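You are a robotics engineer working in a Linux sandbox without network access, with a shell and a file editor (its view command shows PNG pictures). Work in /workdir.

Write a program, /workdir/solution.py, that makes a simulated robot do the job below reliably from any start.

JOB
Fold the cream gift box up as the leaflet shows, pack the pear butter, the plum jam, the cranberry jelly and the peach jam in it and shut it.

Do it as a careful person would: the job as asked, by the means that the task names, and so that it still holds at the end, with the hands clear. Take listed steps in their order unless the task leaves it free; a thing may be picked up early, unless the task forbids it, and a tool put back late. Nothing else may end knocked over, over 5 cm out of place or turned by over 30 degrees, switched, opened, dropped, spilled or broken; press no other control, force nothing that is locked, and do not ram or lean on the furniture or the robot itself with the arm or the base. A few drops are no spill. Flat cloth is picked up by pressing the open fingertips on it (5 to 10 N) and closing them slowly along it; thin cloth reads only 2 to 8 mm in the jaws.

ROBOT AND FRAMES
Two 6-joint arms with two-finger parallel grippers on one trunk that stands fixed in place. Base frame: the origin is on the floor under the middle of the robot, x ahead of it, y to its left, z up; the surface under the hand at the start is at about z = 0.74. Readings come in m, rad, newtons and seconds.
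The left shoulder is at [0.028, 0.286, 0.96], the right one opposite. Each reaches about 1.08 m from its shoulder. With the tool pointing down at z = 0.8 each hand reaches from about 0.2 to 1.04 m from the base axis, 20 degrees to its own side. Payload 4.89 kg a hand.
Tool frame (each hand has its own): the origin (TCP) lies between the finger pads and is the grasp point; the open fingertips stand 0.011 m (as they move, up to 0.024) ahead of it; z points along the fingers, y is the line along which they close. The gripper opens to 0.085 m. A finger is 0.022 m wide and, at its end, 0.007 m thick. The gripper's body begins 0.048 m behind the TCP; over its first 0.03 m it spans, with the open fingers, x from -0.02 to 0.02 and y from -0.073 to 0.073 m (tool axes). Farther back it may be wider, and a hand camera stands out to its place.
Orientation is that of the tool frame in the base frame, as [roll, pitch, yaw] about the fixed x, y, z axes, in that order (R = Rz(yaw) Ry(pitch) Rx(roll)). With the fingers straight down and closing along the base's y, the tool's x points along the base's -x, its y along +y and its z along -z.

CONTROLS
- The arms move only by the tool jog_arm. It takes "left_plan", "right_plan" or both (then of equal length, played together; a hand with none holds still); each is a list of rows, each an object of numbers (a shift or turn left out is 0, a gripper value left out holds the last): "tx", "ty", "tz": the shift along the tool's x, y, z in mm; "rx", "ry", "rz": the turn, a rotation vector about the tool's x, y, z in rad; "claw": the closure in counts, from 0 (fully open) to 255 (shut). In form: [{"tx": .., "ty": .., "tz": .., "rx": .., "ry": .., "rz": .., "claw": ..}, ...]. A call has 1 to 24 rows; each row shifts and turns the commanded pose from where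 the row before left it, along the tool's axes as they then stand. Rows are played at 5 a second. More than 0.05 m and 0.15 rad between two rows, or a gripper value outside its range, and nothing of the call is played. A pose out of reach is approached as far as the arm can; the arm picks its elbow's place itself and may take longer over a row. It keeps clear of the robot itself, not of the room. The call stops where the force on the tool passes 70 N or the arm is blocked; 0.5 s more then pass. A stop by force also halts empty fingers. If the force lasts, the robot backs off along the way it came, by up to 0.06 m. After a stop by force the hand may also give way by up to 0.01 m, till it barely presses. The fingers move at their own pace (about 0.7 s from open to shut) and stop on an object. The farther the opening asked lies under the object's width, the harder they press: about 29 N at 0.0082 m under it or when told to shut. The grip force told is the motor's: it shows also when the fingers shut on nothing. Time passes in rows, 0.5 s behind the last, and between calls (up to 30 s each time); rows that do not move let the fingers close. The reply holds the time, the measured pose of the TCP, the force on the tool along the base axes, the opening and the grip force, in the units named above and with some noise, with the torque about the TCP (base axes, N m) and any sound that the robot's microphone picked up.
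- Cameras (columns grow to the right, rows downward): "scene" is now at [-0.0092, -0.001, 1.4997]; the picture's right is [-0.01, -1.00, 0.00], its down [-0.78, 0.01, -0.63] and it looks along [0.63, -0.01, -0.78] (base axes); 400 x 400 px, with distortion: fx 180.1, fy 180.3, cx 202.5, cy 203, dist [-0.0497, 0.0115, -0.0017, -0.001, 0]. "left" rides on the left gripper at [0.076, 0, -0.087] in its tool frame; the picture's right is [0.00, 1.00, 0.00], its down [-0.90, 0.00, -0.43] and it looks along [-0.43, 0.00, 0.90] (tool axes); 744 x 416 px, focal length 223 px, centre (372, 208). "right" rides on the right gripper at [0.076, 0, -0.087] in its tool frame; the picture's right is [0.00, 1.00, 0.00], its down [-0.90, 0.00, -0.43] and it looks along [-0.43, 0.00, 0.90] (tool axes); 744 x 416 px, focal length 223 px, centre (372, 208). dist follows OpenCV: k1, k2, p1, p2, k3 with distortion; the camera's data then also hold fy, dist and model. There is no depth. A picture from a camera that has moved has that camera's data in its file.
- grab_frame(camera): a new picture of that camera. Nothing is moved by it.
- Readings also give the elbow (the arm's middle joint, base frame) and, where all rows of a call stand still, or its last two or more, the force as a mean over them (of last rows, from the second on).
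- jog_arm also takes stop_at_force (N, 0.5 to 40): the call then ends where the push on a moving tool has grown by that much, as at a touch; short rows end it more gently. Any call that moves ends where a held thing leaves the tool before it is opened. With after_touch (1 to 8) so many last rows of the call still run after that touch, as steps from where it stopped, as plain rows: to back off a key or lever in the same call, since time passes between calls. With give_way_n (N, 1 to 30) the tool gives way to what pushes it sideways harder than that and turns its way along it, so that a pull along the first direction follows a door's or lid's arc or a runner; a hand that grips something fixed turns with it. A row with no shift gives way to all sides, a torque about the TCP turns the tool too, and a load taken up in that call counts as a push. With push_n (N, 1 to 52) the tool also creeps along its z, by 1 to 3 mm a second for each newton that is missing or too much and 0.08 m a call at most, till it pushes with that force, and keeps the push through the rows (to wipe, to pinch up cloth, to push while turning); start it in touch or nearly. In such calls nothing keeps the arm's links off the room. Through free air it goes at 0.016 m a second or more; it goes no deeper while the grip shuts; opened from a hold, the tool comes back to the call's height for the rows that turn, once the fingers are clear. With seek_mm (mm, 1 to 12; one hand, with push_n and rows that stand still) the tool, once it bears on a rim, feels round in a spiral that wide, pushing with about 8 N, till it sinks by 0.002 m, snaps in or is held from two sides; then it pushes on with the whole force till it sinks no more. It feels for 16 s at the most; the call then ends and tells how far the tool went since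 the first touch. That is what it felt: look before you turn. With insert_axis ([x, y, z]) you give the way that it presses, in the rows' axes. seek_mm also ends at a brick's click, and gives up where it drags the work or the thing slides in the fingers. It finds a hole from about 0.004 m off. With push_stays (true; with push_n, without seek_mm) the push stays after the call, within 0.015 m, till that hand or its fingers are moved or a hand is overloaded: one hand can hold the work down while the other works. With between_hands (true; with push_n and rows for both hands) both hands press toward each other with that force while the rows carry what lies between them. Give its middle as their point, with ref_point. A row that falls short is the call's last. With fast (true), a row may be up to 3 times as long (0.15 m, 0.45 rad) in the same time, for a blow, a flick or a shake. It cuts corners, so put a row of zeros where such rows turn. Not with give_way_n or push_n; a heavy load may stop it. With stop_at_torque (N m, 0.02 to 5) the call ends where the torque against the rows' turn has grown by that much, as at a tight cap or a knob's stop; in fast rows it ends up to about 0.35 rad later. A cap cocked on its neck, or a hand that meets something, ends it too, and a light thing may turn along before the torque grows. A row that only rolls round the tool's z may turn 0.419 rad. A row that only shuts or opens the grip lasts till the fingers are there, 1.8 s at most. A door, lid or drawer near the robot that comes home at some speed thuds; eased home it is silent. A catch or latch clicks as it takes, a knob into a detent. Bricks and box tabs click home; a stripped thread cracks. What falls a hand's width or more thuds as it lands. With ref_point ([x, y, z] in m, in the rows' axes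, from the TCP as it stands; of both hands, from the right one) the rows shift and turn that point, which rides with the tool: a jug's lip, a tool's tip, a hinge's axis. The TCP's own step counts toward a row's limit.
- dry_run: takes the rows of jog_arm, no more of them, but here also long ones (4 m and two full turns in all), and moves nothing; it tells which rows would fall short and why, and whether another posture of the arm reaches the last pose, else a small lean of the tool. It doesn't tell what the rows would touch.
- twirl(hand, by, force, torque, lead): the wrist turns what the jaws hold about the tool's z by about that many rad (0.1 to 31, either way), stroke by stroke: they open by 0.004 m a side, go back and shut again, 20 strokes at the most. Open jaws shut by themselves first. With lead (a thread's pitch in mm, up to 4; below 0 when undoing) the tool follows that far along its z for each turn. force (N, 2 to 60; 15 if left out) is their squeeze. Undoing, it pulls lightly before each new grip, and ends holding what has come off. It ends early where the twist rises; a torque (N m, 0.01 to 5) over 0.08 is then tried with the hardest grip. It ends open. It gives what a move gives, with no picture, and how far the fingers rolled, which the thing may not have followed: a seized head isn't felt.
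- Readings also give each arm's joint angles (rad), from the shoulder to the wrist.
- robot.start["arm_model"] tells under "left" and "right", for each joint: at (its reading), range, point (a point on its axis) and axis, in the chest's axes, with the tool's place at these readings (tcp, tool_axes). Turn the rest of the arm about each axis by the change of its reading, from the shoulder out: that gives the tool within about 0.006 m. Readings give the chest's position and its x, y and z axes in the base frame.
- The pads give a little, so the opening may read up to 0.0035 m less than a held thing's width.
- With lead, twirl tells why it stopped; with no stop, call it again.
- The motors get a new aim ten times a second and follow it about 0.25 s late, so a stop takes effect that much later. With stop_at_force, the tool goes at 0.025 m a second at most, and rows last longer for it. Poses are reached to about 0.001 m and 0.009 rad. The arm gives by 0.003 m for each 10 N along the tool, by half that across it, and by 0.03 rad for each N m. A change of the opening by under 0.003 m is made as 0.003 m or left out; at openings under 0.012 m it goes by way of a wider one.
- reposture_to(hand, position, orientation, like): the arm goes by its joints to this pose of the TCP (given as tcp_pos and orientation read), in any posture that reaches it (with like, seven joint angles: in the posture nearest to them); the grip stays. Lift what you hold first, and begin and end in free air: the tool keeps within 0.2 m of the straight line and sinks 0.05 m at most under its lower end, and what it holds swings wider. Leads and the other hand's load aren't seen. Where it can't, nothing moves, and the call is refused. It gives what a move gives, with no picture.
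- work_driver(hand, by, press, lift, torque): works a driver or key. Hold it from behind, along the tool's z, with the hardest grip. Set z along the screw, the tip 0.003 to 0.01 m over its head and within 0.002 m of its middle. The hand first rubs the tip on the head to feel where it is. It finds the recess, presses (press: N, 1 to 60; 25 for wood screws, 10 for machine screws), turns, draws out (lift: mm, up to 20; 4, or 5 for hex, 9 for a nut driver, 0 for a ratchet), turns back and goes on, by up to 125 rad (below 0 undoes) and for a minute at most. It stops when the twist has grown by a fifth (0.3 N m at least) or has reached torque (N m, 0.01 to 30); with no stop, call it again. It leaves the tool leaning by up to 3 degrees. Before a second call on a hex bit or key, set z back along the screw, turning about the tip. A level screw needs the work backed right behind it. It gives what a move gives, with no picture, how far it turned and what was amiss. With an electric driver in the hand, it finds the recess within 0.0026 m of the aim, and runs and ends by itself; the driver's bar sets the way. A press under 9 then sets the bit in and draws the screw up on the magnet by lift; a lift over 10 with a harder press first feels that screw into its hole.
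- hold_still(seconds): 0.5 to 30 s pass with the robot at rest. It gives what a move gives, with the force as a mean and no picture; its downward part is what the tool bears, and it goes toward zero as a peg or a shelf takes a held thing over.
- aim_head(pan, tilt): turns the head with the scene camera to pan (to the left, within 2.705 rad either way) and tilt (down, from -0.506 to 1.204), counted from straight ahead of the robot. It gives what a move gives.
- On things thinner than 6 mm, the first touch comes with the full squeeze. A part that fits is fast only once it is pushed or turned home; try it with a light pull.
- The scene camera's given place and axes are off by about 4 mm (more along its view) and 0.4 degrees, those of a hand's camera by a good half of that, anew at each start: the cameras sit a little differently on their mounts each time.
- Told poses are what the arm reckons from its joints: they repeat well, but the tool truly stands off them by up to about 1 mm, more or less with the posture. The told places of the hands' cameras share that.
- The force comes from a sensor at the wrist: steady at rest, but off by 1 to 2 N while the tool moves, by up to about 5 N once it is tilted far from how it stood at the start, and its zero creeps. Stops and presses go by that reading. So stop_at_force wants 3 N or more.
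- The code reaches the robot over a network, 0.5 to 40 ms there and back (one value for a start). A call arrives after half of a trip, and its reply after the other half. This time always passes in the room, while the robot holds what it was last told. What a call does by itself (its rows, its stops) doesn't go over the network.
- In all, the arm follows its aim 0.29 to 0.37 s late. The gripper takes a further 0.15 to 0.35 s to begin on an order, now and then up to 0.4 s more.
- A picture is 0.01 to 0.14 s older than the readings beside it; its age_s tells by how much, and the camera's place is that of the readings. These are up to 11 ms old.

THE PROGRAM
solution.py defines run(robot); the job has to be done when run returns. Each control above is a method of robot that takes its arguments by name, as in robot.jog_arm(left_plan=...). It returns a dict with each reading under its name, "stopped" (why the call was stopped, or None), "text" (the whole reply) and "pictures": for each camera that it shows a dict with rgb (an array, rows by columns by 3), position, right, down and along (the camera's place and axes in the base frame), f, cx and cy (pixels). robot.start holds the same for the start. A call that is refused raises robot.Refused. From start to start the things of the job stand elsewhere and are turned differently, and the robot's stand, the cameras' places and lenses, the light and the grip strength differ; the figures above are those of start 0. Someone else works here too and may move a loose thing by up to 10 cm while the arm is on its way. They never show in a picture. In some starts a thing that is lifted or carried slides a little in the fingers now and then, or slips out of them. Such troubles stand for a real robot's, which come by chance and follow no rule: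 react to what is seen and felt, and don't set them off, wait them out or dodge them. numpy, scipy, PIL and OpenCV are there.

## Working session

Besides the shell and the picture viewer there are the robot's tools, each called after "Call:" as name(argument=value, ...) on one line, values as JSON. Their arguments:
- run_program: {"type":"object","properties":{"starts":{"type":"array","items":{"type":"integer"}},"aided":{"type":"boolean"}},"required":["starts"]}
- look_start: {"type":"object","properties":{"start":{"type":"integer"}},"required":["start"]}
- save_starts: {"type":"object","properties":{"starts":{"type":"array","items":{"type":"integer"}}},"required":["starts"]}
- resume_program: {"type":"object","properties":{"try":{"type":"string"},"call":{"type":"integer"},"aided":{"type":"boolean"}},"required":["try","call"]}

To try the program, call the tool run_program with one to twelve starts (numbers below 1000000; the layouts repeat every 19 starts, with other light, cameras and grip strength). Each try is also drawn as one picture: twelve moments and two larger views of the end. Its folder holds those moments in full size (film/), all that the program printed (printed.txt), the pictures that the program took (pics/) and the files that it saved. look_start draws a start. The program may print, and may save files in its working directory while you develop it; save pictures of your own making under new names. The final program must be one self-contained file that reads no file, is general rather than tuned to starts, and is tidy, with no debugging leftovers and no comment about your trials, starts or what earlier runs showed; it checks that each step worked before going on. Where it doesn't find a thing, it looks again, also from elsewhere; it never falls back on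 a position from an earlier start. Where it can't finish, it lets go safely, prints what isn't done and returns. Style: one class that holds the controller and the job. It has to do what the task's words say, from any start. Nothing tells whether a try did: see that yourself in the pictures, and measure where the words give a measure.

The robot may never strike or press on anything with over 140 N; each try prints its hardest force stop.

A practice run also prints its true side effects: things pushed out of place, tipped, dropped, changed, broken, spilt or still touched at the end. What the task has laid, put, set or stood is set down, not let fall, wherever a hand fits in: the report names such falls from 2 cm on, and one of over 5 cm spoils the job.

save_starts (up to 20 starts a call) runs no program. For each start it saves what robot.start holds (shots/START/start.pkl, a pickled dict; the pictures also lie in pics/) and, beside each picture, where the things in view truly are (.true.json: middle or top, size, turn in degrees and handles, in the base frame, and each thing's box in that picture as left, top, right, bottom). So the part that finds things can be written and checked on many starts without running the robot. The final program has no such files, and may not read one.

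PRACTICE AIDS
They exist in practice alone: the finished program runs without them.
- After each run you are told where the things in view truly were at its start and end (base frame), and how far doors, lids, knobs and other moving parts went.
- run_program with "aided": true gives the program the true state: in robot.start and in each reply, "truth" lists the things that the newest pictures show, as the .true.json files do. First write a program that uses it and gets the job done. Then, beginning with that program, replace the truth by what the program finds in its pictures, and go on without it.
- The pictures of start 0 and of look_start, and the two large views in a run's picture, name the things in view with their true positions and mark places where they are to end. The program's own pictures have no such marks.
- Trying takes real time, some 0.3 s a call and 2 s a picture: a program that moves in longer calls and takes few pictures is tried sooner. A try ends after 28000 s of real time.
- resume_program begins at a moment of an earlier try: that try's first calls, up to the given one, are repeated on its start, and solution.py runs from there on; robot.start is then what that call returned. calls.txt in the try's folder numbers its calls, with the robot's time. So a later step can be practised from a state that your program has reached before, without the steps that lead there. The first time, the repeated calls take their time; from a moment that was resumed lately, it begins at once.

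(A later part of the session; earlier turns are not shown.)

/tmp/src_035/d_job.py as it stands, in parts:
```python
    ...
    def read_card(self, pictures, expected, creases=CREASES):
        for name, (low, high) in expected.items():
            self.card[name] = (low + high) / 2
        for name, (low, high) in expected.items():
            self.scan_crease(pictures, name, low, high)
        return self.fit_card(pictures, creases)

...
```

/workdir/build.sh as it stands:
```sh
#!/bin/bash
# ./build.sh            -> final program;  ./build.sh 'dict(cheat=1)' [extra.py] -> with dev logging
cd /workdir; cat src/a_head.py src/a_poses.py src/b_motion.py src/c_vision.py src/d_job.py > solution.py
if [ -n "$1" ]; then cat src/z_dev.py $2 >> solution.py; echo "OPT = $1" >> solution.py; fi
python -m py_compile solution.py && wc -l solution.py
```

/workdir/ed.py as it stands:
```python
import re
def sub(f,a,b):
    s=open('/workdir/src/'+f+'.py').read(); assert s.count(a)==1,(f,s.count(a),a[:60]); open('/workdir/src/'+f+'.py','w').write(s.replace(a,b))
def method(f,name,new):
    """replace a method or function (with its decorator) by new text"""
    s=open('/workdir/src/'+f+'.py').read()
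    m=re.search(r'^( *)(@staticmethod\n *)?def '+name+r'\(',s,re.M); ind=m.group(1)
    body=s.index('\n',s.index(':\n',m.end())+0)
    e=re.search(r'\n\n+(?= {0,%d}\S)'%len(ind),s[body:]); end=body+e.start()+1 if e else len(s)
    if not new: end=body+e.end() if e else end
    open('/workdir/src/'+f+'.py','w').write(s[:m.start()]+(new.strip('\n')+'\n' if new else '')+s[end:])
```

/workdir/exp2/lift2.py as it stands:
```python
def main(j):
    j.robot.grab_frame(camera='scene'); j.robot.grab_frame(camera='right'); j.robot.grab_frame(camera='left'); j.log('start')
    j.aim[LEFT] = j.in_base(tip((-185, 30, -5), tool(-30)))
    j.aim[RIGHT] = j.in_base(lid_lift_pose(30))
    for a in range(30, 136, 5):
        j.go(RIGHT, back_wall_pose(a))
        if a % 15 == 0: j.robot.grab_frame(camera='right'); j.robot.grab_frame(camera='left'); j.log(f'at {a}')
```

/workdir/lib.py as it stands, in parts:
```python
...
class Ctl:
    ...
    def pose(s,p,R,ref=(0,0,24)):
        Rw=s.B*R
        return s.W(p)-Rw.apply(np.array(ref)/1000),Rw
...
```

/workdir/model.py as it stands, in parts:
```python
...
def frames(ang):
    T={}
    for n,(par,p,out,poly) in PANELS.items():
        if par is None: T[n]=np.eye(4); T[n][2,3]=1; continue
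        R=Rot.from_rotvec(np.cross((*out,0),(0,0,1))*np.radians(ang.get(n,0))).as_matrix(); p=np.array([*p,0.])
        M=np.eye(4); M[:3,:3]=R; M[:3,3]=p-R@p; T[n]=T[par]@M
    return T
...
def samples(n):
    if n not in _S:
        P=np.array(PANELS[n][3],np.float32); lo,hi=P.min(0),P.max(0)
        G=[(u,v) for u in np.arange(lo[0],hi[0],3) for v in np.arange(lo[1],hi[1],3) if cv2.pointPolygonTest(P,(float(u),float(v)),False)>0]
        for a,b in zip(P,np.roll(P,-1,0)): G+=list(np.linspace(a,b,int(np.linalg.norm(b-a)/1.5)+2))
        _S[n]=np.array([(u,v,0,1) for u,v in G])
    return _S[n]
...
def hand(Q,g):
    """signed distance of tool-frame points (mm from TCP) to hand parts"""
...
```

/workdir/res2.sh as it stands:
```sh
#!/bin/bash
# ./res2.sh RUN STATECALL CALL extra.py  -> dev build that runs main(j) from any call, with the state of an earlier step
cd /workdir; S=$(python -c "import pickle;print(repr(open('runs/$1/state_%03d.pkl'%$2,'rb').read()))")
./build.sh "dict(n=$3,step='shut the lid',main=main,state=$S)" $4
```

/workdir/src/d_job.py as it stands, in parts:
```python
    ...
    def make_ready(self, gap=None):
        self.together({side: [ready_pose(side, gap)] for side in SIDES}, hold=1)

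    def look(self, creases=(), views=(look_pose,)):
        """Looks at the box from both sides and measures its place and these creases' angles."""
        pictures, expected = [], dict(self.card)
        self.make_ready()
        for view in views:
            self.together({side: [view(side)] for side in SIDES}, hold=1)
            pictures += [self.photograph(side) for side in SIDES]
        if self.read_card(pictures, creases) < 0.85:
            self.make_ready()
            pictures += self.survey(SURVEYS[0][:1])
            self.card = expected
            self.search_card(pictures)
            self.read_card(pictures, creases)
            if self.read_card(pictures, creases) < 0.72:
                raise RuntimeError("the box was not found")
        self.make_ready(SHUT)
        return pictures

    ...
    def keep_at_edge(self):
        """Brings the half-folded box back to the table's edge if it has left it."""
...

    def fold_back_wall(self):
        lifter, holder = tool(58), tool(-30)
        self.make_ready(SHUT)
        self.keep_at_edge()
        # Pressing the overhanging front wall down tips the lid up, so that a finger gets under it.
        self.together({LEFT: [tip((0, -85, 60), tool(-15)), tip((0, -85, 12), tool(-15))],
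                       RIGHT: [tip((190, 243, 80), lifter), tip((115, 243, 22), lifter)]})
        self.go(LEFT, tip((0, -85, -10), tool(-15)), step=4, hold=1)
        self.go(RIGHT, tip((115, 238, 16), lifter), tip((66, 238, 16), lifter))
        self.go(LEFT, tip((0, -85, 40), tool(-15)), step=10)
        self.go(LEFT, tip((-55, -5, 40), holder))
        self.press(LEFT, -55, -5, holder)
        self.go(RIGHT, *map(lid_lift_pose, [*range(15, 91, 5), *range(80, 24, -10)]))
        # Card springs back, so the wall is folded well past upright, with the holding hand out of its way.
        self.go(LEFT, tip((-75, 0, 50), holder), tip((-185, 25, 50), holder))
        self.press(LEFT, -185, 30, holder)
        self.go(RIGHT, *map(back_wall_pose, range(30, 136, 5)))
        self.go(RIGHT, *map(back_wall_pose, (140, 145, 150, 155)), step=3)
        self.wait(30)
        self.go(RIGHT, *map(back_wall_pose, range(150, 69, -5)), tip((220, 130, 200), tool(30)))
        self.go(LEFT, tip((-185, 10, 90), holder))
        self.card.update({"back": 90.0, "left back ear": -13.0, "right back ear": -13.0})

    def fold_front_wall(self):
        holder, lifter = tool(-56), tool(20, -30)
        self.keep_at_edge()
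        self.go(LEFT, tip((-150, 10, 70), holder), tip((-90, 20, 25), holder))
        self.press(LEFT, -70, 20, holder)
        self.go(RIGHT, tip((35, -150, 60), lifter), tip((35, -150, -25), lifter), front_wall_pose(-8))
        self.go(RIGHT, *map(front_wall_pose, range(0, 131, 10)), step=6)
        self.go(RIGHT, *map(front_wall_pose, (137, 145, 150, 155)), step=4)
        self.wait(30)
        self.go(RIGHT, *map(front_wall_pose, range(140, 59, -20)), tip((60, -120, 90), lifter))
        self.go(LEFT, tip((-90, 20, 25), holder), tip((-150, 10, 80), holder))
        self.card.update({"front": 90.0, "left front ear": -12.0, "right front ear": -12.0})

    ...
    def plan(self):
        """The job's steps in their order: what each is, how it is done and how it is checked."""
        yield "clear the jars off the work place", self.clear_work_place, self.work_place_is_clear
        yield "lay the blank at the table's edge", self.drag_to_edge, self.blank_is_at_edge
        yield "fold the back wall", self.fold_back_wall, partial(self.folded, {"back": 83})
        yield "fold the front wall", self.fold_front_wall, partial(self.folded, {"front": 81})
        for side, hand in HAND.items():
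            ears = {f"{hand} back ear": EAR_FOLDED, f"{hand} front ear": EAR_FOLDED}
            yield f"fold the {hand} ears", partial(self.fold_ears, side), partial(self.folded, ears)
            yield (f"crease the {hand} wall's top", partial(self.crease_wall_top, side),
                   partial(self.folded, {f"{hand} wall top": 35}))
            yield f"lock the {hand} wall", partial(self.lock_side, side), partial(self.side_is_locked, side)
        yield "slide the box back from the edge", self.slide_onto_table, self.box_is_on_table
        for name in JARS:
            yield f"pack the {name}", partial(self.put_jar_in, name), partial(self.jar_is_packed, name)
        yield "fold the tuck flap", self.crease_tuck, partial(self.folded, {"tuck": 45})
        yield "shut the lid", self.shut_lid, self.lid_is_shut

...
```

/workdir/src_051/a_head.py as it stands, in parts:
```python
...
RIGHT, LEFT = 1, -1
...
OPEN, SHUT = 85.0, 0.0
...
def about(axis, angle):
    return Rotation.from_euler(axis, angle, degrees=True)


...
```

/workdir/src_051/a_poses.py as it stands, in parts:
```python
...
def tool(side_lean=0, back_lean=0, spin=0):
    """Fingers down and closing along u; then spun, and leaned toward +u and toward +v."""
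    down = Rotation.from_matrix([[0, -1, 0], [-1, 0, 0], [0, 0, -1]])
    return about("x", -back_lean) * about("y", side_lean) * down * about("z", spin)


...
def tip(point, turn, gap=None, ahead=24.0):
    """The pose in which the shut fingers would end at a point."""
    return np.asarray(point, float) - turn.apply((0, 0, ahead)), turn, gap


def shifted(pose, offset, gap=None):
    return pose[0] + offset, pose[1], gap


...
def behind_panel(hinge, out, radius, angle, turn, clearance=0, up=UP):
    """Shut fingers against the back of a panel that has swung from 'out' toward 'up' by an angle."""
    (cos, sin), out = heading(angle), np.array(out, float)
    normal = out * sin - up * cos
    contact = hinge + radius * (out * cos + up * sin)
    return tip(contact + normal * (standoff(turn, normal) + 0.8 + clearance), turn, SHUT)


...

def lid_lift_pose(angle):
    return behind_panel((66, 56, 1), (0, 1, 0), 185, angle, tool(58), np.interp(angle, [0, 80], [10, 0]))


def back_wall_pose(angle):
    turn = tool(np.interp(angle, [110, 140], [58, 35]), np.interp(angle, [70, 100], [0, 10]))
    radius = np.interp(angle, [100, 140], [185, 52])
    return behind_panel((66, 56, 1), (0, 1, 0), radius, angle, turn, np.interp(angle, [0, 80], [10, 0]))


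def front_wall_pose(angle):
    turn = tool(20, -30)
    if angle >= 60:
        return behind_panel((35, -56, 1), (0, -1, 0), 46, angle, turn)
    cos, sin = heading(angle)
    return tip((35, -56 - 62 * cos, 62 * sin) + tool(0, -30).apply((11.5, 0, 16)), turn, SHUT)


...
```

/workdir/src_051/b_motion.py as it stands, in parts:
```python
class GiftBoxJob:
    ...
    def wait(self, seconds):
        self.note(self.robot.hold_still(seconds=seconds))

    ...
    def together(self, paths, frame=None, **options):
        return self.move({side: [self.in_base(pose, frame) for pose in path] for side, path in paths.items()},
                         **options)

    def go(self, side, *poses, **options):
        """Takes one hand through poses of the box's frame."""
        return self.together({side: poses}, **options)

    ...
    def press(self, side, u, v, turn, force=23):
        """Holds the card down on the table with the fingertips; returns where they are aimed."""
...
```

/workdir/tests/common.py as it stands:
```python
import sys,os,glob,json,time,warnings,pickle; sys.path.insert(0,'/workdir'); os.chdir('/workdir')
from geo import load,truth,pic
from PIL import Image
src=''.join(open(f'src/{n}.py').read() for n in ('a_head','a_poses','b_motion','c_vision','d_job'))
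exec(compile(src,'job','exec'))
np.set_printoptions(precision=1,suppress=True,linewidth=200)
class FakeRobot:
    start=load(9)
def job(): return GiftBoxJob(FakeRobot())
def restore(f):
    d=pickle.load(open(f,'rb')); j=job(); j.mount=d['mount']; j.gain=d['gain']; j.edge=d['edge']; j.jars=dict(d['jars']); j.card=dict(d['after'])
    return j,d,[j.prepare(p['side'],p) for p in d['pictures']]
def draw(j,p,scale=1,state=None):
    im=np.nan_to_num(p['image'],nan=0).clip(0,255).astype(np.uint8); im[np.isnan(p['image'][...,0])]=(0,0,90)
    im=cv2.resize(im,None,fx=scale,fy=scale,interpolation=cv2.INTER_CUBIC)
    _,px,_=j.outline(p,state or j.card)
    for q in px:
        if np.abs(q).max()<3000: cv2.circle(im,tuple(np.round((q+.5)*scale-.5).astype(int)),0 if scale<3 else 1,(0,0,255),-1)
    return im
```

```bash
cd /workdir; cut -c1-170 runs/058_start309/dev.txt
```

```text
[108] 167s start | B=29 | box [-3.7 -3. ] 3.4
[109] 168s     r[ 64.1 228.1  72.1] F[ 0.1 -0.8 -2.2] g0.0 e2.0/7 |  | box [-3.7 -3. ] 3.4
[111] 168s at 30 |  | box [-3.7 -3. ] 3.4
[112] 169s     r[ 64.7 221.7  87. ] F[ 0.5 -0.5 -2.9] g0.0 e1.3/5 | B=33 | box [-3.7 -3. ] 3.4
[113] 170s     r[ 64.5 212.3 101.7] F[ 0.8 -0.7 -2.2] g0.0 e1.7/6 | B=38 | box [-3.7 -3. ] 3.4
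[114] 170s     r[ 64.1 202.7 115.5] F[ 0.6 -0.7 -2.5] g0.0 e1.9/6 | B=42 | box [-3.7 -3. ] 3.4 tilt 1
[116] 170s at 45 |  | box [-3.7 -3. ] 3.4 tilt 1
[117] 171s     r[ 64.8 191.7 128.2] F[-0.8 -1.1 -3.1] g0.0 e1.2/5 | B=46 L=2 | box [-3.7 -3. ] 3.4 tilt 1
[118] 172s     r[ 64.8 179.9 141. ] F[ 0.4  0.6 -2. ] g0.0 e1.4/5 | B=48 low=3 | box [-4.7 -3. ] 3.4 tilt 3
[119] 173s     r[ 64.9 165.5 151.7] F[ 0.5 -0.8 -2. ] g0.0 e1.3/6 | B=54 | box [-4.7 -3. ] 3.4 tilt 3
[121] 173s at 60 |  | box [-4.7 -3. ] 3.4 tilt 3
[122] 174s     r[ 64.7 150.9 161.5] F[ 1.2 -1.3 -2.7] g0.0 e1.5/5 | B=59 L=4 | box [-4.7 -3. ] 3.4 tilt 3
[123] 175s     r[ 65.1 135.6 169.4] F[ 0.7 -1.7 -2.1] g0.0 e1.0/5 | B=64 | box [-4.7 -3. ] 3.4 tilt 3
[124] 176s     r[ 65.  118.9 176.2] F[ 0.9 -0.2 -2.6] g0.0 e1.1/3 | B=70 | box [-4.7 -3. ] 3.4 tilt 3
[126] 176s at 75 |  | box [-4.7 -3. ] 3.4 tilt 3
[127] 177s     r[ 65.3 101.5 181.9] F[ 1.2 -0.3 -2. ] g0.0 e1.3/3 | B=75 L=6 | box [-4.7 -3. ] 3.4 tilt 4
[128] 177s     r[ 65.1  84.1 185. ] F[ 0.4 -0.7 -2.9] g0.0 e1.2/2 | B=81 | box [-4.7 -3. ] 3.4 tilt 4
[129] 178s     r[ 66.2  68.6 186.9] F[ 1.7 -0.4 -1.9] g0.0 e0.8/8 | B=85 | box [-4.7 -3. ] 3.4 tilt 5
[131] 178s at 90 |  | box [-4.7 -3. ] 3.4 tilt 5
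[132] 179s     r[ 65.6  53.  188.1] F[ 2.7 -1.  -0.6] g0.0 e1.5/8 | B=89 lbe=-2 lwt=2 | box [-4.7 -3. ] 3.4 tilt 5
[133] 180s     r[ 66.2  37.2 187.3] F[ 3.4 -0.8 -2.1] g0.0 e1.6/6 |  | box [-4.7 -3. ] 3.4 tilt 5
[134] 181s     r[ 67.3  26.1 169.5] F[ 5.7 -0.4  0.7] g0.0 e2.6/8 | L=54 rw=11 lbe=0 | box [-4.7 -3. ] 3.4 tilt 5
[136] 181s at 105 |  | box [-4.7 -3. ] 3.4 tilt 5
[137] 182s     r[ 66.6  17.7 150.8] F[ 4.7 -0.6 -0.3] g0.0 e2.4/8 | L=81 rw=7 | box [-4.7 -3. ] 3.4 tilt 6
[138] 183s     r[ 66.6  11.2 130.8] F[ 4.9 -0.9 -0.5] g0.0 e1.7/5 | L=101 liw=2 | box [-4.7 -3. ] 3.4 tilt 7
[139] 184s     r[ 66.4   7.8 111.8] F[ 5.2 -0.7 -0.5] g0.0 e1.8/6 | L=112 T=-2 rw=3 | box [-4.7 -3. ] 3.4 tilt 6
[141] 184s at 120 |  | box [-4.7 -3. ] 3.4 tilt 6
[142] 184s     r[65.1  7.3 92.1] F[ 0.6 -1.5 -2.7] g0.0 e1.0/9 | L=106 rw=1 low=0 lwt=-1 | box [-3.7 -3. ] 3.4
[143] 186s     r[65.  10.  74.8] F[ 0.9 -0.9 -1.5] g0.0 e1.5/7 | L=111 | box [-3.7 -3. ] 3.4
[144] 186s     r[64.7 15.  58.2] F[ 0.3 -1.7 -0.5] g0.0 e1.7/5 | L=124 | box [-3.7 -3. ] 3.4
[146] 186s at 135 |  | box [-3.7 -3. ] 3.4
```

```bash
cd /workdir; cat model.py | head -90; for r in runs/04[0-3]_start*; do [ -f $r/dev.txt ] && grep -E "B=1[23][0-9]" $r/dev.txt | head -1 | sed "s/.*F\[/F[/" | cut -c1-110 | sed "s|^|$r |"; done
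```

```text
import numpy as np
from scipy.spatial.transform import Rotation as Rot
def mirror(P): return [(-u,v) for u,v in P][::-1]
def both(P): return P+mirror(P)
EAR=[(93,57),(144.5,57.5),(144.5,100),(120,114.5),(93,117.5)]
WING=[(88.5,120),(104,124),(119,134),(133,150),(142,169),(142,206),(88.5,226)]
PANELS={'base':(None,None,None,both([(95.5,-56),(95.5,56)])),
 'front':('base',(0,-56),(0,-1),both([(93,-118),(93,-56)])),
 'back':('base',(0,56),(0,1),both([(93,56),(93,118)])),
 'lid':('back',(0,118),(0,1),both([(88.5,118),(88.5,228)])),
 'tuck':('lid',(0,228),(0,1),both([(84.5,228),(84.5,270),(80,281),(70,285.5)]))}
for s,n in ((1,'R'),(-1,'L')):
    f=(lambda P:P) if s>0 else mirror
    PANELS['fear'+n]=('front',(93*s,0),(s,0),f([(u,-v) for u,v in EAR][::-1]))
    PANELS['bear'+n]=('back',(93*s,0),(s,0),f(EAR))
    PANELS['outer'+n]=('base',(95.5*s,0),(s,0),f([(95.5,-55.5),(158,-55.5),(158,55.5),(95.5,55.5)]))
    PANELS['top'+n]=('outer'+n,(158*s,0),(s,0),f([(158,-54),(163,-54),(163,54),(158,54)]))
    PANELS['inner'+n]=('top'+n,(163*s,0),(s,0),f([(163,-53),(224,-53),(224,53),(163,53)]))
    PANELS['wing'+n]=('lid',(88.5*s,0),(s,0),f(WING))
def frames(ang):
    T={}
    for n,(par,p,out,poly) in PANELS.items():
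        if par is None: T[n]=np.eye(4); T[n][2,3]=1; continue
        R=Rot.from_rotvec(np.cross((*out,0),(0,0,1))*np.radians(ang.get(n,0))).as_matrix(); p=np.array([*p,0.])
        M=np.eye(4); M[:3,:3]=R; M[:3,3]=p-R@p; T[n]=T[par]@M
    return T
def polys(ang):
    T=frames(ang); return {n:np.array([(u,v,0,1) for u,v in PANELS[n][3]])@T[n][:3].T for n in PANELS}
import cv2
_S={}
def samples(n):
    if n not in _S:
        P=np.array(PANELS[n][3],np.float32); lo,hi=P.min(0),P.max(0)
        G=[(u,v) for u in np.arange(lo[0],hi[0],3) for v in np.arange(lo[1],hi[1],3) if cv2.pointPolygonTest(P,(float(u),float(v)),False)>0]
        for a,b in zip(P,np.roll(P,-1,0)): G+=list(np.linspace(a,b,int(np.linalg.norm(b-a)/1.5)+2))
        _S[n]=np.array([(u,v,0,1) for u,v in G])
    return _S[n]
def ahead(g): return 11+(np.sqrt(57.1**2-(37.6-(85-g)/2)**2)-43)*13/14
def sdpoly(P,Q):
    P=np.array(P,float); d=np.full(len(Q),1e9); ins=np.zeros(len(Q),bool)
    for a,b in zip(P,np.roll(P,-1,0)):
        e=b-a; w=Q-a; t=np.clip(w@e/(e@e),0,1); d=np.minimum(d,np.linalg.norm(w-t[:,None]*e,axis=1))
        ins^=((a[1]>Q[:,1])!=(b[1]>Q[:,1]))&(Q[:,0]<a[0]+(Q[:,1]-a[1])*e[0]/(e[1]+1e-12))
    return np.where(ins,-d,d)
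def ext(a,b): return np.where((a>0)&(b>0),np.hypot(a,b),np.maximum(a,b))
def hand(Q,g):
    """signed distance of tool-frame points (mm from TCP) to hand parts"""
    t=ahead(g); h=g/2; x,y,z=Q.T; YZ=np.stack([abs(y),z],1); k=62+11*g/85
    D={'finger':ext(abs(x)-11,sdpoly([(h,t),(h+6.5,t),(h+13,t-7),(h+13,t-37),(h,t-37)],YZ)),
       'link':ext(abs(x)-20,sdpoly([(h+2,t-39),(h+13,t-37),(h+32,t-45),(k,-58),(k,-78),(30,-90),(5,-60)],YZ)),
       'palm':ext(abs(x)-np.interp(z,[-96,-60],[38,20]),sdpoly([(-1,-48),(20,-48),(38,-70),(38,-100),(-1,-100)],YZ)),
       'body':ext(np.hypot(x,y)-np.interp(z,[-150,-135],[48,38]),z+96),
       'cam':np.linalg.norm(np.maximum(abs(Q-(81,0,-97))-15,0),axis=1),
       'block':np.linalg.norm(np.maximum(abs(Q-(-45,0,-98))-(10,15,18),0),axis=1)}
    return D
def clear(ang,tcp,R,g,edge=-18,lim=6):
    T=frames(ang); out=[]
    G={n:samples(n)@T[n][:3].T for n in PANELS}
    G['table']=np.array([(u,v,-0.8) for u in np.arange(tcp[0]-240,tcp[0]+240,4) for v in np.arange(edge,300,4)])
    for n,P in G.items():
        for part,d in hand(R.inv().apply(P-tcp),g).items():
            if d.min()-0.8<lim: i=d.argmin(); out.append(f'{part}/{n} {d[i]-0.8:.1f}@{P[i][0]:.0f},{P[i][1]:.0f},{P[i][2]:.0f}')
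    return '; '.join(out)
runs/040_start11 F[ 2.7 -2.  -1.1] g0.0 e0.9/2 | B=134 L=4 | box [-1.8 -0.1] 0.6
runs/040_start12 F[-1.3 -0.1  2.2] g0.0 e1.2/8 | B=134 L=4 | box [-1.7  0.1] 0.5
runs/040_start13 F[0.4 0.9 1.4] g0.0 e1.8/5 | B=133 L=4 | box [-1.3 -0.7] 1.3
runs/040_start7 F[ 1.7 -0.4 -0.8] g0.0 e1.8/10 | B=133 L=4 | box [-1.8 -0.7] 0.5
runs/041_start14 F[-0.3 -0.1  2.1] g0.0 e1.7/3 | B=134 L=4 | box [-2.5  0.9] 1.0
runs/041_start15 F[ 2.2 -2.5  2.4] g0.0 e1.7/6 | B=135 L=4 | box [-2.1  0.2] 0.3
runs/041_start16 F[-0.5 -0.3  0.2] g0.0 e1.5/4 | B=135 L=4 | box [-2.7  1.4] 1.1
runs/041_start17 F[-1.2 -0.3  3.2] g0.0 e1.5/5 | B=134 L=4 | box [-1.2 -0.4] 0.6
runs/041_start18 F[-1.5  0.5  2.1] g0.0 e1.3/7 | B=134 L=4 | box [-1.3  1.1] 1.6
runs/041_start20 F[-0.9 -0.6  0.2] g0.0 e1.5/4 | B=134 L=4 | box [-1.1  1.5] 1.4
runs/041_start21 F[ 1.4  2.4 -0.7] g0.0 e0.8/8 | B=134 L=4 | box [-1.3  0.1] 0.9
runs/043_start19 F[0.7 0.2 1.2] g0.0 e1.8/5 | B=133 L=4 | box [-2.   1.1] 0.5
runs/043_start22 F[ 0.2 -0.3  0.8] g0.0 e1.6/2 | B=134 L=4 | box [-1.3  0.5] 0.7
runs/043_start23 F[-1.2 -0.5  0.7] g0.0 e0.7/13 | B=133 L=4 | box [-2.2 -0.4] 1.4
runs/043_start24 F[-0.3 -0.9  1.3] g0.0 e1.4/10 | B=134 L=4 | box [-2.2  0.4] 0.4
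runs/043_start25 F[-1.1  0.8  1.2] g0.0 e1.0/9 | B=133 L=4 | box [-2.   0.4] 0.8
runs/043_start27 F[-0.8 -0.8  0.6] g0.0 e1.0/10 | B=134 L=4 | box [-2.5  0.8] 0.5
runs/043_start28 F[-0.6 -0.5  0.8] g0.0 e1.2/4 | B=136 L=4 | box [-0.8  1.7] 0.5
runs/043_start29 F[-0.1  0.3  0.4] g0.0 e1.1/9 | B=134 L=4 | box [-1.7 -0.6] 1.1
runs/043_start34 F[-0.3 -0.   2.1] g0.0 e1.1/4 | B=134 L=4 | box [-0.6 -0. ] 0.4
runs/043_start35 F[-0.1  2.1 -1.1] g0.0 e2.0/3 | B=133 L=4 | box [-1.8 -1.1] 0.8
```

```bash
cd /workdir/tests; cat > t_back.py <<'E'
from common import *
import model
def cur(angle):
    return back_wall_pose(angle)
def mk(yaw, lean=(58,35), bl=(0,10), u=66):
    def f(angle):
        turn = about('z', np.interp(angle, [30, 70, 110, 140], yaw)) * tool(np.interp(angle, [110, 140], lean), np.interp(angle, [70, 100], bl))
        radius = np.interp(angle, [100, 140], [185, 52])
        return behind_panel((u, 56, 1), (0, 1, 0), radius, angle, turn, np.interp(angle, [0, 80], [10, 0]))
    return f
def gaps(pose, dyaw, angle):
    # the card leans on the finger: find the back angle at which the finger just touches
    tcp, R = about('z', -dyaw).apply(pose[0]), about('z', -dyaw) * pose[1]
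    out = {}
    for B in np.arange(angle - 25, angle + 15, 0.5):
        T = model.frames({'back': B, 'lid': 4})
        G = {n: model.samples(n) @ T[n][:3].T for n in ('back', 'lid', 'tuck')}
        P = np.vstack(list(G.values())); P = P[np.linalg.norm(P - tcp, axis=1) < 60]
        if len(P) and model.hand(R.inv().apply(P - tcp), 0)['finger'].min() > 0.8 and B > angle - 12: break
    T = model.frames({'back': B, 'lid': 4})
    for n in ('wingR', 'lid', 'tuck', 'bearR', 'back', 'outerR', 'innerR'):
        P = model.samples(n) @ T[n][:3].T
        for part, d in model.hand(R.inv().apply(P - tcp), 0).items():
            if part != 'finger' or n == 'wingR': out[part + '/' + n] = d.min() - 0.8
    k = sorted(out, key=out.get)[:2]
    return f'B{B:.0f} ' + ' '.join(f'{a} {out[a]:.0f}' for a in k)
for name, f in (('cur', cur), ('yaw15', mk((0, 15, 15, 0))), ('yaw20', mk((0, 20, 20, 0)))):
    print(name)
    for a in (40, 60, 80, 90, 100, 105, 110, 115, 120, 130, 140):
        print(a, ' | '.join(gaps(f(a), d, a) for d in (0, 4)))
E
python t_back.py
```

```text
cur
40 B39 link/tuck 3 link/wingR 13 | B38 link/wingR 9 finger/wingR 11
60 B58 link/tuck 4 link/wingR 15 | B59 finger/wingR 11 link/wingR 12
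80 B68 link/tuck 8 finger/wingR 14 | B68 finger/wingR 12 link/tuck 17
90 B78 link/tuck 6 finger/wingR 12 | B78 link/tuck 12 finger/wingR 13
100 B98 link/tuck 10 finger/wingR 14 | B88 link/tuck 9 finger/wingR 13
105 B102 finger/wingR 3 link/tuck 11 | B104 finger/wingR 3 link/tuck 12
110 B108 link/wingR -2 finger/wingR 3 | B110 link/wingR -1 finger/wingR 2
115 B113 link/wingR -2 finger/wingR 4 | B115 link/wingR -5 finger/wingR 4
120 B118 link/wingR -0 finger/wingR 4 | B120 link/wingR -2 finger/wingR 5
130 B128 finger/wingR 5 link/wingR 7 | B131 finger/wingR 5 link/wingR 6
140 B140 finger/wingR 7 link/wingR 16 | B142 finger/wingR 6 link/wingR 15
yaw15
40 B38 link/tuck 3 link/wingR 15 | B38 finger/wingR 10 link/wingR 11
60 B58 link/tuck 6 finger/wingR 17 | B58 finger/wingR 12 link/tuck 16
80 B78 link/tuck 8 finger/wingR 12 | B68 link/tuck 10 finger/wingR 12
90 B88 link/tuck 10 finger/wingR 11 | B78 link/tuck 6 finger/wingR 12
100 B98 finger/wingR 13 link/tuck 15 | B88 link/tuck 4 finger/wingR 12
105 B102 finger/wingR 5 link/wingR 14 | B104 finger/wingR 3 link/wingR 14
110 B108 finger/wingR 5 link/wingR 7 | B110 link/wingR 3 finger/wingR 4
115 B113 finger/wingR 5 link/wingR 7 | B114 link/wingR 3 finger/wingR 4
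120 B118 finger/wingR 5 link/wingR 7 | B120 finger/wingR 4 link/wingR 4
130 B128 finger/wingR 5 link/wingR 10 | B130 finger/wingR 5 link/wingR 8
140 B140 finger/wingR 7 link/wingR 16 | B142 finger/wingR 6 link/wingR 15
yaw20
40 B38 link/tuck 3 link/wingR 16 | B38 finger/wingR 10 link/wingR 12
60 B57 link/tuck 6 finger/wingR 17 | B58 finger/wingR 13 link/tuck 16
80 B78 link/tuck 10 finger/wingR 12 | B68 link/tuck 8 finger/wingR 12
90 B88 finger/wingR 11 link/tuck 12 | B78 link/tuck 4 finger/wingR 12
100 B98 finger/wingR 12 link/tuck 16 | B99 finger/wingR 12 link/tuck 17
105 B102 finger/wingR 5 link/wingR 15 | B104 finger/wingR 5 link/wingR 16
110 B108 finger/wingR 6 link/wingR 11 | B110 finger/wingR 4 link/wingR 7
115 B113 finger/wingR 5 link/wingR 10 | B114 finger/wingR 4 link/wingR 6
120 B118 finger/wingR 5 link/wingR 10 | B120 finger/wingR 5 link/wingR 7
130 B128 finger/wingR 5 link/wingR 10 | B130 finger/wingR 5 link/wingR 9
140 B140 finger/wingR 7 link/wingR 16 | B142 finger/wingR 6 link/wingR 15
```

```bash
cd /workdir; cp -r src src_052; python - <<'E'
import sys; sys.path.insert(0,'.')
from ed import *
sub('a_poses','''def back_wall_pose(angle):
    turn = tool(np.interp(angle, [110, 140], [58, 35]), np.interp(angle, [70, 100], [0, 10]))
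''','''def back_wall_pose(angle):
    """Behind the lid, then down to the back wall; the hand is turned away so that it passes the wing."""
    turn = (about("z", np.interp(angle, [30, 70, 115, 140], [0, 22, 22, 0]))
            * tool(np.interp(angle, [110, 140], [58, 35]), np.interp(angle, [70, 100], [0, 10])))
''')
E
cat runs/04[0-9]_start*/dev.txt runs/05[01]_start*/dev.txt | grep -o "LOOK [0-9.]*" | awk '{printf "%.2f\n",$2}' | sort | uniq -c | tr '\n' ';'; echo; grep -E "LOOK 0\.[0-8]" runs/04[0-9]_start*/dev.txt runs/05[01]_start*/dev.txt | grep -vE "LOOK 0.8[5-9]" | cut -c1-150 | head -40; ./res2.sh 052_start309 84 105 exp2/lift2.py
```

```text
      2 0.87;      8 0.88;      7 0.89;     14 0.90;     32 0.91;     65 0.92;     78 0.93;     47 0.94;     42 0.95;     32 0.96;      4 0.97;     35 0.98;      5 0.99;
1428 solution.py
```

Call:
resume_program(try="052_start309", call=105, aided=true)

```text
start 309: the program ran to its end; ended at 187 s after 41 calls; force stops 0; side effects: gift mailer left inner is still touched; picture: runs/059_start309/film.png
truly, at the start (base frame, m): cream gift box middle [0.657, 0.034, 0.741], turned -78.0 degrees; pear butter middle [0.562, 0.263, 0.758], turned 137.0 degrees; cream gift box inside top [0.661, 0.035, 0.742], turned -78.0 degrees; plum jam middle [0.617, 0.338, 0.758], turned 9.0 degrees; cranberry jelly middle [0.667, -0.317, 0.758], turned -90.0 degrees; peach jam middle [0.842, -0.255, 0.758], turned -174.0 degrees; cream gift box right inner wall middle [0.698, -0.154, 0.741], turned to 0.0 degrees (shut 90.0, open 0.0); cream gift box right wall top middle [0.691, -0.122, 0.741], turned to 0.0 degrees (shut 90.0, open 0.0); cream gift box right front ear middle [0.599, -0.1, 0.741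], turned to -0.0 degrees (shut 90.0, open 0.0); cream gift box right outer wall middle [0.684, -0.09, 0.741], turned to -0.0 degrees (shut 90.0, open 0.0); cream gift box right back ear middle [0.766, -0.063, 0.741], turned to 0.0 degrees (shut 90.0, open 0.0); cream gift box left front ear middle [0.548, 0.131, 0.741], turned to -0.0 degrees (shut 90.0, open 0.0); cream gift box left inner wall middle [0.615, 0.223, 0.741], turned to 0.0 degrees (shut 90.0, open 0.0); cream gift box left wall top middle [0.622, 0.191, 0.741], turned to 0.0 degrees (shut 90.0, open 0.0); cream gift box left outer wall middle [0.63, 0.158, 0.741], turned to -0.0 degrees (shut 90.0, open 0.0); cream gift box front wall middle [0.572, 0.016, 0.741], turned to 0.0 degrees (shut 90.0, open 0.0)
truly, at the end (base frame, m): cream gift box middle [0.529, 0.004, 0.741], turned -88.0 degrees; pear butter middle [0.713, 0.306, 0.758], turned 137.0 degrees; cream gift box inside top [0.533, 0.004, 0.742], turned -88.0 degrees; plum jam middle [0.617, 0.338, 0.758], turned 9.0 degrees; cranberry jelly middle [0.667, -0.317, 0.758], turned -90.0 degrees; cream gift box left inner wall middle [0.523, 0.197, 0.741], turned to 1.2 degrees (shut 90.0, open 0.0); cream gift box left wall top middle [0.524, 0.165, 0.741], turned to -1.1 degrees (shut 90.0, open 0.0); cream gift box left outer wall middle [0.525, 0.131, 0.741], turned to -0.0 degrees (shut 90.0, open 0.0); cream gift box left back ear middle [0.608, 0.125, 0.754], turned to -0.0 degrees (shut 90.0, open 0.0); cream gift box right outer wall middle [0.533, -0.123, 0.741], turned to 0.0 degrees (shut 90.0, open 0.0); cream gift box right back ear middle [0.615, -0.111, 0.754], turned to 0.0 degrees (shut 90.0, open 0.0); cream gift box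 right wall top middle [0.534, -0.156, 0.741], turned to 0.5 degrees (shut 90.0, open 0.0); cream gift box back wall middle [0.613, 0.007, 0.755], turned to 25.8 degrees (shut 90.0, open 0.0); cream gift box right front ear middle [0.448, -0.116, 0.741], turned to -0.0 degrees (shut 90.0, open 0.0); cream gift box right inner wall middle [0.535, -0.189, 0.741], turned to -0.2 degrees (shut 90.0, open 0.0); cream gift box left lid wing middle [0.688, 0.12, 0.792], turned to 0.0 degrees (shut 90.0, open 0.0)
truly, parts that move: cream gift box right inner wall turns from 90 (shut) to 0 (open) degrees: 0 at the start, -0.2 to 0 on the way, -0.2 at the end; cream gift box right wall top turns from 90 (shut) to 0 (open) degrees: 0 at the start, 0 to 0.5 on the way, 0.5 at the end; cream gift box right front ear turns from 90 (shut) to 0 (open) degrees: -0 at the start, -0 to -0 on the way, -0 at the end; cream gift box right outer wall turns from 90 (shut) to 0 (open) degrees: -0 at the start, -0 to -0 on the way, 0 at the end; cream gift box right back ear turns from 90 (shut) to 0 (open) degrees: 0 at the start, 0 to 0 on the way, 0 at the end; cream gift box left front ear turns from 90 (shut) to 0 (open) degrees: -0 at the start, -0 to -0 on the way, 0 at the end; cream gift box left inner wall turns from 90 (shut) to 0 (open) degrees: 0 at the start, 0 to 1.2 on the way, 1.2 at the end; cream gift box left wall top turns from 90 (shut) to 0 (open) degrees: 0 at the start, -1.1 to 0 on the way, -1.1 at the end
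```

```bash
cd /workdir; grep -v " at " runs/059_start309/dev.txt | cut -c1-150
```

```text
[108] 167s start | B=29 | box [-3.7 -3. ] 3.4
[109] 168s     r[ 64.1 228.1  72.1] F[-0.1 -0.9 -2.3] g0.0 e2.0/7 |  | box [-3.7 -3. ] 3.4
[112] 169s     r[ 64.8 221.   87.1] F[ 0.5 -0.7 -3.2] g0.0 e1.4/4 | B=33 | box [-3.7 -3. ] 3.4
[113] 170s     r[ 64.3 213.1 102.3] F[ 0.8 -0.7 -2.3] g0.0 e1.9/5 | B=37 | box [-3.7 -3. ] 3.4 tilt 1
[114] 171s     r[ 64.2 202.8 116. ] F[ 1.1 -0.5 -2.8] g0.0 e1.9/4 | B=42 | box [-3.7 -3. ] 3.4 tilt 1
[117] 171s     r[ 64.7 191.1 128.4] F[-0.5 -1.1 -3.3] g0.0 e1.5/6 | B=46 L=2 | box [-3.7 -3. ] 3.4 tilt 1
[118] 172s     r[ 64.3 179.1 141.1] F[ 0.1  0.1 -3. ] g0.0 e1.8/6 | B=51 | box [-3.7 -3. ] 3.4 tilt 2
[119] 173s     r[ 64.4 165.5 151.6] F[ 1.  -0.5 -3. ] g0.0 e1.6/5 | B=53 low=3 | box [-4.7 -3. ] 3.4 tilt 3
[122] 174s     r[ 64.5 150.9 161.6] F[ 1.6 -0.5 -2.9] g0.0 e1.6/6 | B=55 | box [-4.7 -3. ] 3.4 tilt 4
[123] 175s     r[ 64.8 134.7 169.8] F[ 1.1 -1.  -2.4] g0.0 e1.4/5 | B=26 L=0 low=0 | box [-3.7 -3. ] 3.4
[124] 176s     r[ 64.6 118.  176.3] F[ 1.2 -1.3 -3.6] g0.0 e1.5/6 |  | box [-3.7 -3. ] 3.4
[127] 177s     r[ 64.6 101.  182.1] F[ 2.  -0.2 -3.1] g0.0 e1.7/8 |  | box [-3.7 -3. ] 3.4
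[128] 178s     r[ 64.6  83.8 185.5] F[ 0.9 -0.4 -2.9] g0.0 e1.8/7 |  | box [-3.7 -3. ] 3.4
[129] 178s     r[ 65.5  67.8 187.2] F[ 0.7 -0.7 -3.3] g0.0 e1.2/8 |  | box [-3.7 -3. ] 3.4
[132] 179s     r[ 65.4  50.5 187.1] F[ 0.5 -1.3 -3.6] g0.0 e0.9/8 |  | box [-3.7 -3. ] 3.4
[133] 180s     r[ 65.1  34.1 185.8] F[ 2.  -1.8 -3.7] g0.0 e1.1/8 |  | box [-3.7 -3. ] 3.4
[134] 181s     r[ 65.4  23.3 167.6] F[ 1.3 -0.7 -3.4] g0.0 e1.0/11 |  | box [-3.7 -3. ] 3.4
[137] 182s     r[ 65.1  14.5 148. ] F[ 1.2 -1.1 -3.3] g0.0 e1.0/9 |  | box [-3.7 -3. ] 3.4
[138] 183s     r[ 65.2   8.8 129.2] F[ 0.9 -2.  -3.4] g0.0 e1.3/9 |  | box [-3.7 -3. ] 3.4
[139] 184s     r[ 64.8   6.2 110.6] F[ 1.3 -0.5 -3.7] g0.0 e1.9/7 |  | box [-3.7 -3. ] 3.4
[142] 185s     r[64.9  6.  91.7] F[ 0.5 -1.5 -3.3] g0.0 e1.5/7 |  | box [-3.7 -3. ] 3.4
[143] 186s     r[64.8  8.8 74.8] F[ 0.9 -0.4 -2.4] g0.0 e2.0/5 |  | box [-3.7 -3. ] 3.4
[144] 186s     r[64.7 14.3 57.6] F[ 0.7 -1.  -2. ] g0.0 e1.5/7 |  | box [-3.7 -3. ] 3.4
```

```bash
cd /workdir/tests; cat > t_back.py <<'E'
from common import *
import model
def mk(yaw, du, span=(30, 70, 115, 140)):
    def f(angle):
        k = np.interp(angle, span, [0, 1, 1, 0])
        turn = about('z', yaw * k) * tool(np.interp(angle, [110, 140], [58, 35]), np.interp(angle, [70, 100], [0, 10]))
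        radius = np.interp(angle, [100, 140], [185, 52])
        return behind_panel((66 - du * k, 56, 1), (0, 1, 0), radius, angle, turn, np.interp(angle, [0, 80], [10, 0]))
    return f
def gaps(pose, dyaw, angle):
    tcp, R = about('z', -dyaw).apply(pose[0]), about('z', -dyaw) * pose[1]
    for B in np.arange(angle + 15, angle - 25, -0.5):
        T = model.frames({'back': B, 'lid': 4})
        P = np.vstack([model.samples(n) @ T[n][:3].T for n in ('back', 'lid', 'tuck')]); P = P[np.linalg.norm(P - tcp, axis=1) < 60]
        if len(P) and model.hand(R.inv().apply(P - tcp), 0)['finger'].min() < 1.2: break
    out = {}
    for n in ('wingR', 'lid', 'tuck', 'bearR', 'back', 'outerR', 'innerR'):
        P = model.samples(n) @ T[n][:3].T
        for part, d in model.hand(R.inv().apply(P - tcp), 0).items():
            if part != 'finger' or n == 'wingR': out[part + '/' + n] = d.min() - 0.8
    k = sorted(out, key=out.get)[:2]
    return f'B{B:.0f} ' + ' '.join(f'{a} {out[a]:.0f}' for a in k)
for name, f in (('22/16', mk(22, 16)), ('28/16', mk(28, 16)), ('28/16 45-80', mk(28, 16, (35, 75, 120, 140)))):
    print(name)
    for a in (30, 40, 50, 60, 70, 80, 90, 100, 105, 110, 115, 120, 125, 130, 135, 140):
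        print(a, ' | '.join(gaps(f(a), d, a) for d in (-1, 3)))
E
python t_back.py
```

```text
22/16
30 B29 link/tuck -1 link/lid 10 | B28 link/wingR 7 finger/wingR 10
40 B38 link/tuck -4 link/lid 14 | B38 link/tuck 10 link/wingR 12
50 B48 link/tuck -6 link/lid 17 | B48 link/tuck 6 finger/wingR 16
60 B56 link/tuck -8 link/lid 19 | B58 link/tuck 2 finger/wingR 16
70 B66 link/tuck -7 link/lid 21 | B68 link/tuck -1 finger/wingR 17
80 B77 link/tuck -1 link/lid 22 | B78 link/tuck -1 finger/wingR 17
90 B87 link/tuck 6 finger/wingR 22 | B88 link/tuck 4 finger/wingR 19
100 B97 link/tuck 12 finger/wingR 22 | B98 link/tuck 11 finger/wingR 21
105 B102 link/wingR 13 link/tuck 13 | B103 link/wingR 11 link/tuck 12
110 B107 link/wingR 12 link/lid 13 | B108 link/wingR 9 link/lid 11
115 B112 link/wingR 14 link/lid 14 | B114 link/wingR 12 link/lid 14
120 B117 link/wingR 12 finger/wingR 13 | B119 link/wingR 10 finger/wingR 13
125 B122 finger/wingR 12 link/wingR 12 | B124 link/wingR 10 finger/wingR 11
130 B128 finger/wingR 10 link/wingR 13 | B130 finger/wingR 9 link/wingR 11
135 B134 finger/wingR 9 link/wingR 14 | B136 finger/wingR 8 link/wingR 13
140 B138 finger/wingR 7 link/wingR 15 | B142 finger/wingR 6 link/wingR 15
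28/16
30 B29 link/tuck -1 link/lid 10 | B28 link/wingR 7 finger/wingR 10
40 B38 link/tuck -4 link/lid 15 | B38 link/tuck 10 link/wingR 13
50 B47 link/tuck -6 link/lid 18 | B48 link/tuck 6 finger/wingR 16
60 B56 link/tuck -7 link/lid 21 | B58 link/tuck 2 finger/wingR 17
70 B66 link/tuck -5 link/lid 25 | B68 link/tuck 0 finger/wingR 19
80 B77 link/tuck 1 finger/wingR 24 | B78 link/tuck 1 finger/wingR 18
90 B87 link/tuck 9 finger/wingR 23 | B88 link/tuck 7 finger/wingR 19
100 B97 link/tuck 15 finger/wingR 23 | B98 link/tuck 13 finger/wingR 21
105 B102 link/tuck 16 link/lid 17 | B103 finger/wingR 14 link/wingR 14
110 B107 link/wingR 15 link/lid 16 | B108 link/wingR 14 link/lid 14
115 B112 finger/wingR 17 link/wingR 17 | B114 link/wingR 16 finger/wingR 16
120 B117 finger/wingR 14 link/wingR 16 | B119 finger/wingR 13 link/wingR 14
125 B122 finger/wingR 12 link/wingR 15 | B124 finger/wingR 11 link/wingR 13
130 B128 finger/wingR 10 link/wingR 15 | B130 finger/wingR 10 link/wingR 12
135 B134 finger/wingR 9 link/wingR 15 | B136 finger/wingR 8 link/wingR 13
140 B138 finger/wingR 7 link/wingR 15 | B142 finger/wingR 6 link/wingR 15
28/16 45-80
30 B29 link/tuck -1 link/lid 10 | B28 link/wingR 7 finger/wingR 10
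40 B38 link/tuck -2 link/lid 14 | B38 link/wingR 11 link/tuck 13
50 B48 link/tuck -4 link/lid 17 | B48 link/tuck 8 finger/wingR 15
60 B56 link/tuck -6 link/lid 20 | B58 link/tuck 4 finger/wingR 15
70 B66 link/tuck -5 link/lid 23 | B68 link/tuck 1 finger/wingR 17
80 B77 link/tuck 1 finger/wingR 24 | B78 link/tuck 1 finger/wingR 18
90 B87 link/tuck 9 finger/wingR 23 | B88 link/tuck 7 finger/wingR 19
100 B97 link/tuck 15 finger/wingR 23 | B98 link/tuck 13 finger/wingR 21
105 B102 link/tuck 16 link/lid 17 | B103 finger/wingR 14 link/wingR 14
110 B107 link/wingR 15 link/lid 16 | B108 link/wingR 14 link/lid 14
115 B112 finger/wingR 17 link/wingR 17 | B114 link/wingR 16 finger/wingR 16
120 B118 finger/wingR 18 link/wingR 20 | B119 finger/wingR 17 link/wingR 18
125 B122 finger/wingR 14 link/wingR 18 | B124 finger/wingR 14 link/wingR 15
130 B128 finger/wingR 12 link/wingR 16 | B130 finger/wingR 11 link/wingR 14
135 B134 finger/wingR 9 link/wingR 16 | B136 finger/wingR 9 link/wingR 14
140 B138 finger/wingR 7 link/wingR 15 | B142 finger/wingR 6 link/wingR 15
```

```bash
cd /workdir; python - <<'E'
import sys; sys.path.insert(0,'.')
from ed import *
s=open('src/a_poses.py').read()
a=s.index('def lid_lift_pose'); b=s.index('def front_wall_pose')
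s=s[:a]+'''def back_wall_pose(angle):
    """Under the tuck flap, then farther in behind it and down to the wall, turned away so as to pass the wing."""
    away = np.interp(angle, [45, 80, 120, 140], [0, 1, 1, 0])
    turn = about("z", 25 * away) * tool(np.interp(angle, [110, 140], [58, 35]), np.interp(angle, [60, 90], [0, 10]))
    radius = np.interp(angle, [100, 140], [185, 52])
    return behind_panel((66 - 18 * away, 56, 1), (0, 1, 0), radius, angle, turn, np.interp(angle, [0, 80], [10, 0]))


'''+s[b:]
open('src/a_poses.py','w').write(s)
s=open('src/d_job.py').read()
a=s.index('    def fold_back_wall'); b=s.index('    def fold_front_wall')
s=s[:a]+'''    def raise_back_wall(self):
        """Creases the back wall once, so that it and the lid stay off the table."""
        lifter, holder = tool(58), tool(-30)
        self.make_ready(SHUT)
        self.keep_at_edge()
        # Pressing the overhanging front wall down tips the lid up, so that a finger gets under it.
        self.together({LEFT: [tip((0, -85, 60), tool(-15)), tip((0, -85, 12), tool(-15))],
                       RIGHT: [tip((190, 243, 80), lifter), tip((115, 243, 22), lifter)]})
        self.go(LEFT, tip((0, -85, -10), tool(-15)), step=4, hold=1)
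        self.go(RIGHT, tip((115, 238, 16), lifter), tip((66, 238, 16), lifter))
        self.go(LEFT, tip((0, -85, 40), tool(-15)), step=10)
        self.go(LEFT, tip((-55, -5, 40), holder))
        self.press(LEFT, -55, -5, holder)
        self.go(RIGHT, *map(back_wall_pose, range(15, 91, 5)), hold=15)
        self.go(RIGHT, *map(back_wall_pose, range(80, 19, -10)), shifted(back_wall_pose(20), (130, 0, 40)))
        self.go(LEFT, tip((-75, 0, 60), holder))
        self.card["back"] = 30.0

    def fold_back_wall(self):
        """Folds the back wall well past upright, since card springs back; the holding hand is out of its way."""
        holder, first = tool(-30), min(int(self.card["back"]) - 10, 70)
        self.keep_at_edge()
        self.go(LEFT, tip((-185, 25, 50), holder, SHUT))
        self.press(LEFT, -185, 30, holder)
        self.go(RIGHT, shifted(back_wall_pose(first), (140, 0, 60), SHUT), shifted(back_wall_pose(first), (90, 0, 0)))
        self.go(RIGHT, *map(back_wall_pose, range(first, 136, 5)))
        self.go(RIGHT, *map(back_wall_pose, (140, 145, 150, 155)), step=3)
        self.wait(30)
        self.go(RIGHT, *map(back_wall_pose, range(150, 69, -5)), tip((220, 130, 200), tool(30)))
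        self.go(LEFT, tip((-185, 10, 90), holder))
        self.card.update({"back": 90.0, "left back ear": -13.0, "right back ear": -13.0})

'''+s[b:]
s=s.replace('''        yield "fold the back wall", self.fold_back_wall''','''        yield "raise the back wall", self.raise_back_wall, partial(self.folded, {"back": 20})
        yield "fold the back wall", self.fold_back_wall''')
s=s.replace("if self.read_card(pictures, creases) < 0.72:","if self.read_card(pictures, creases) < 0.78:")
open('src/d_job.py','w').write(s)
E
sed -i 's/lid_lift_pose/back_wall_pose/' exp2/lift2.py; ./res2.sh 052_start309 84 105 exp2/lift2.py
```

```text
1434 solution.py
```

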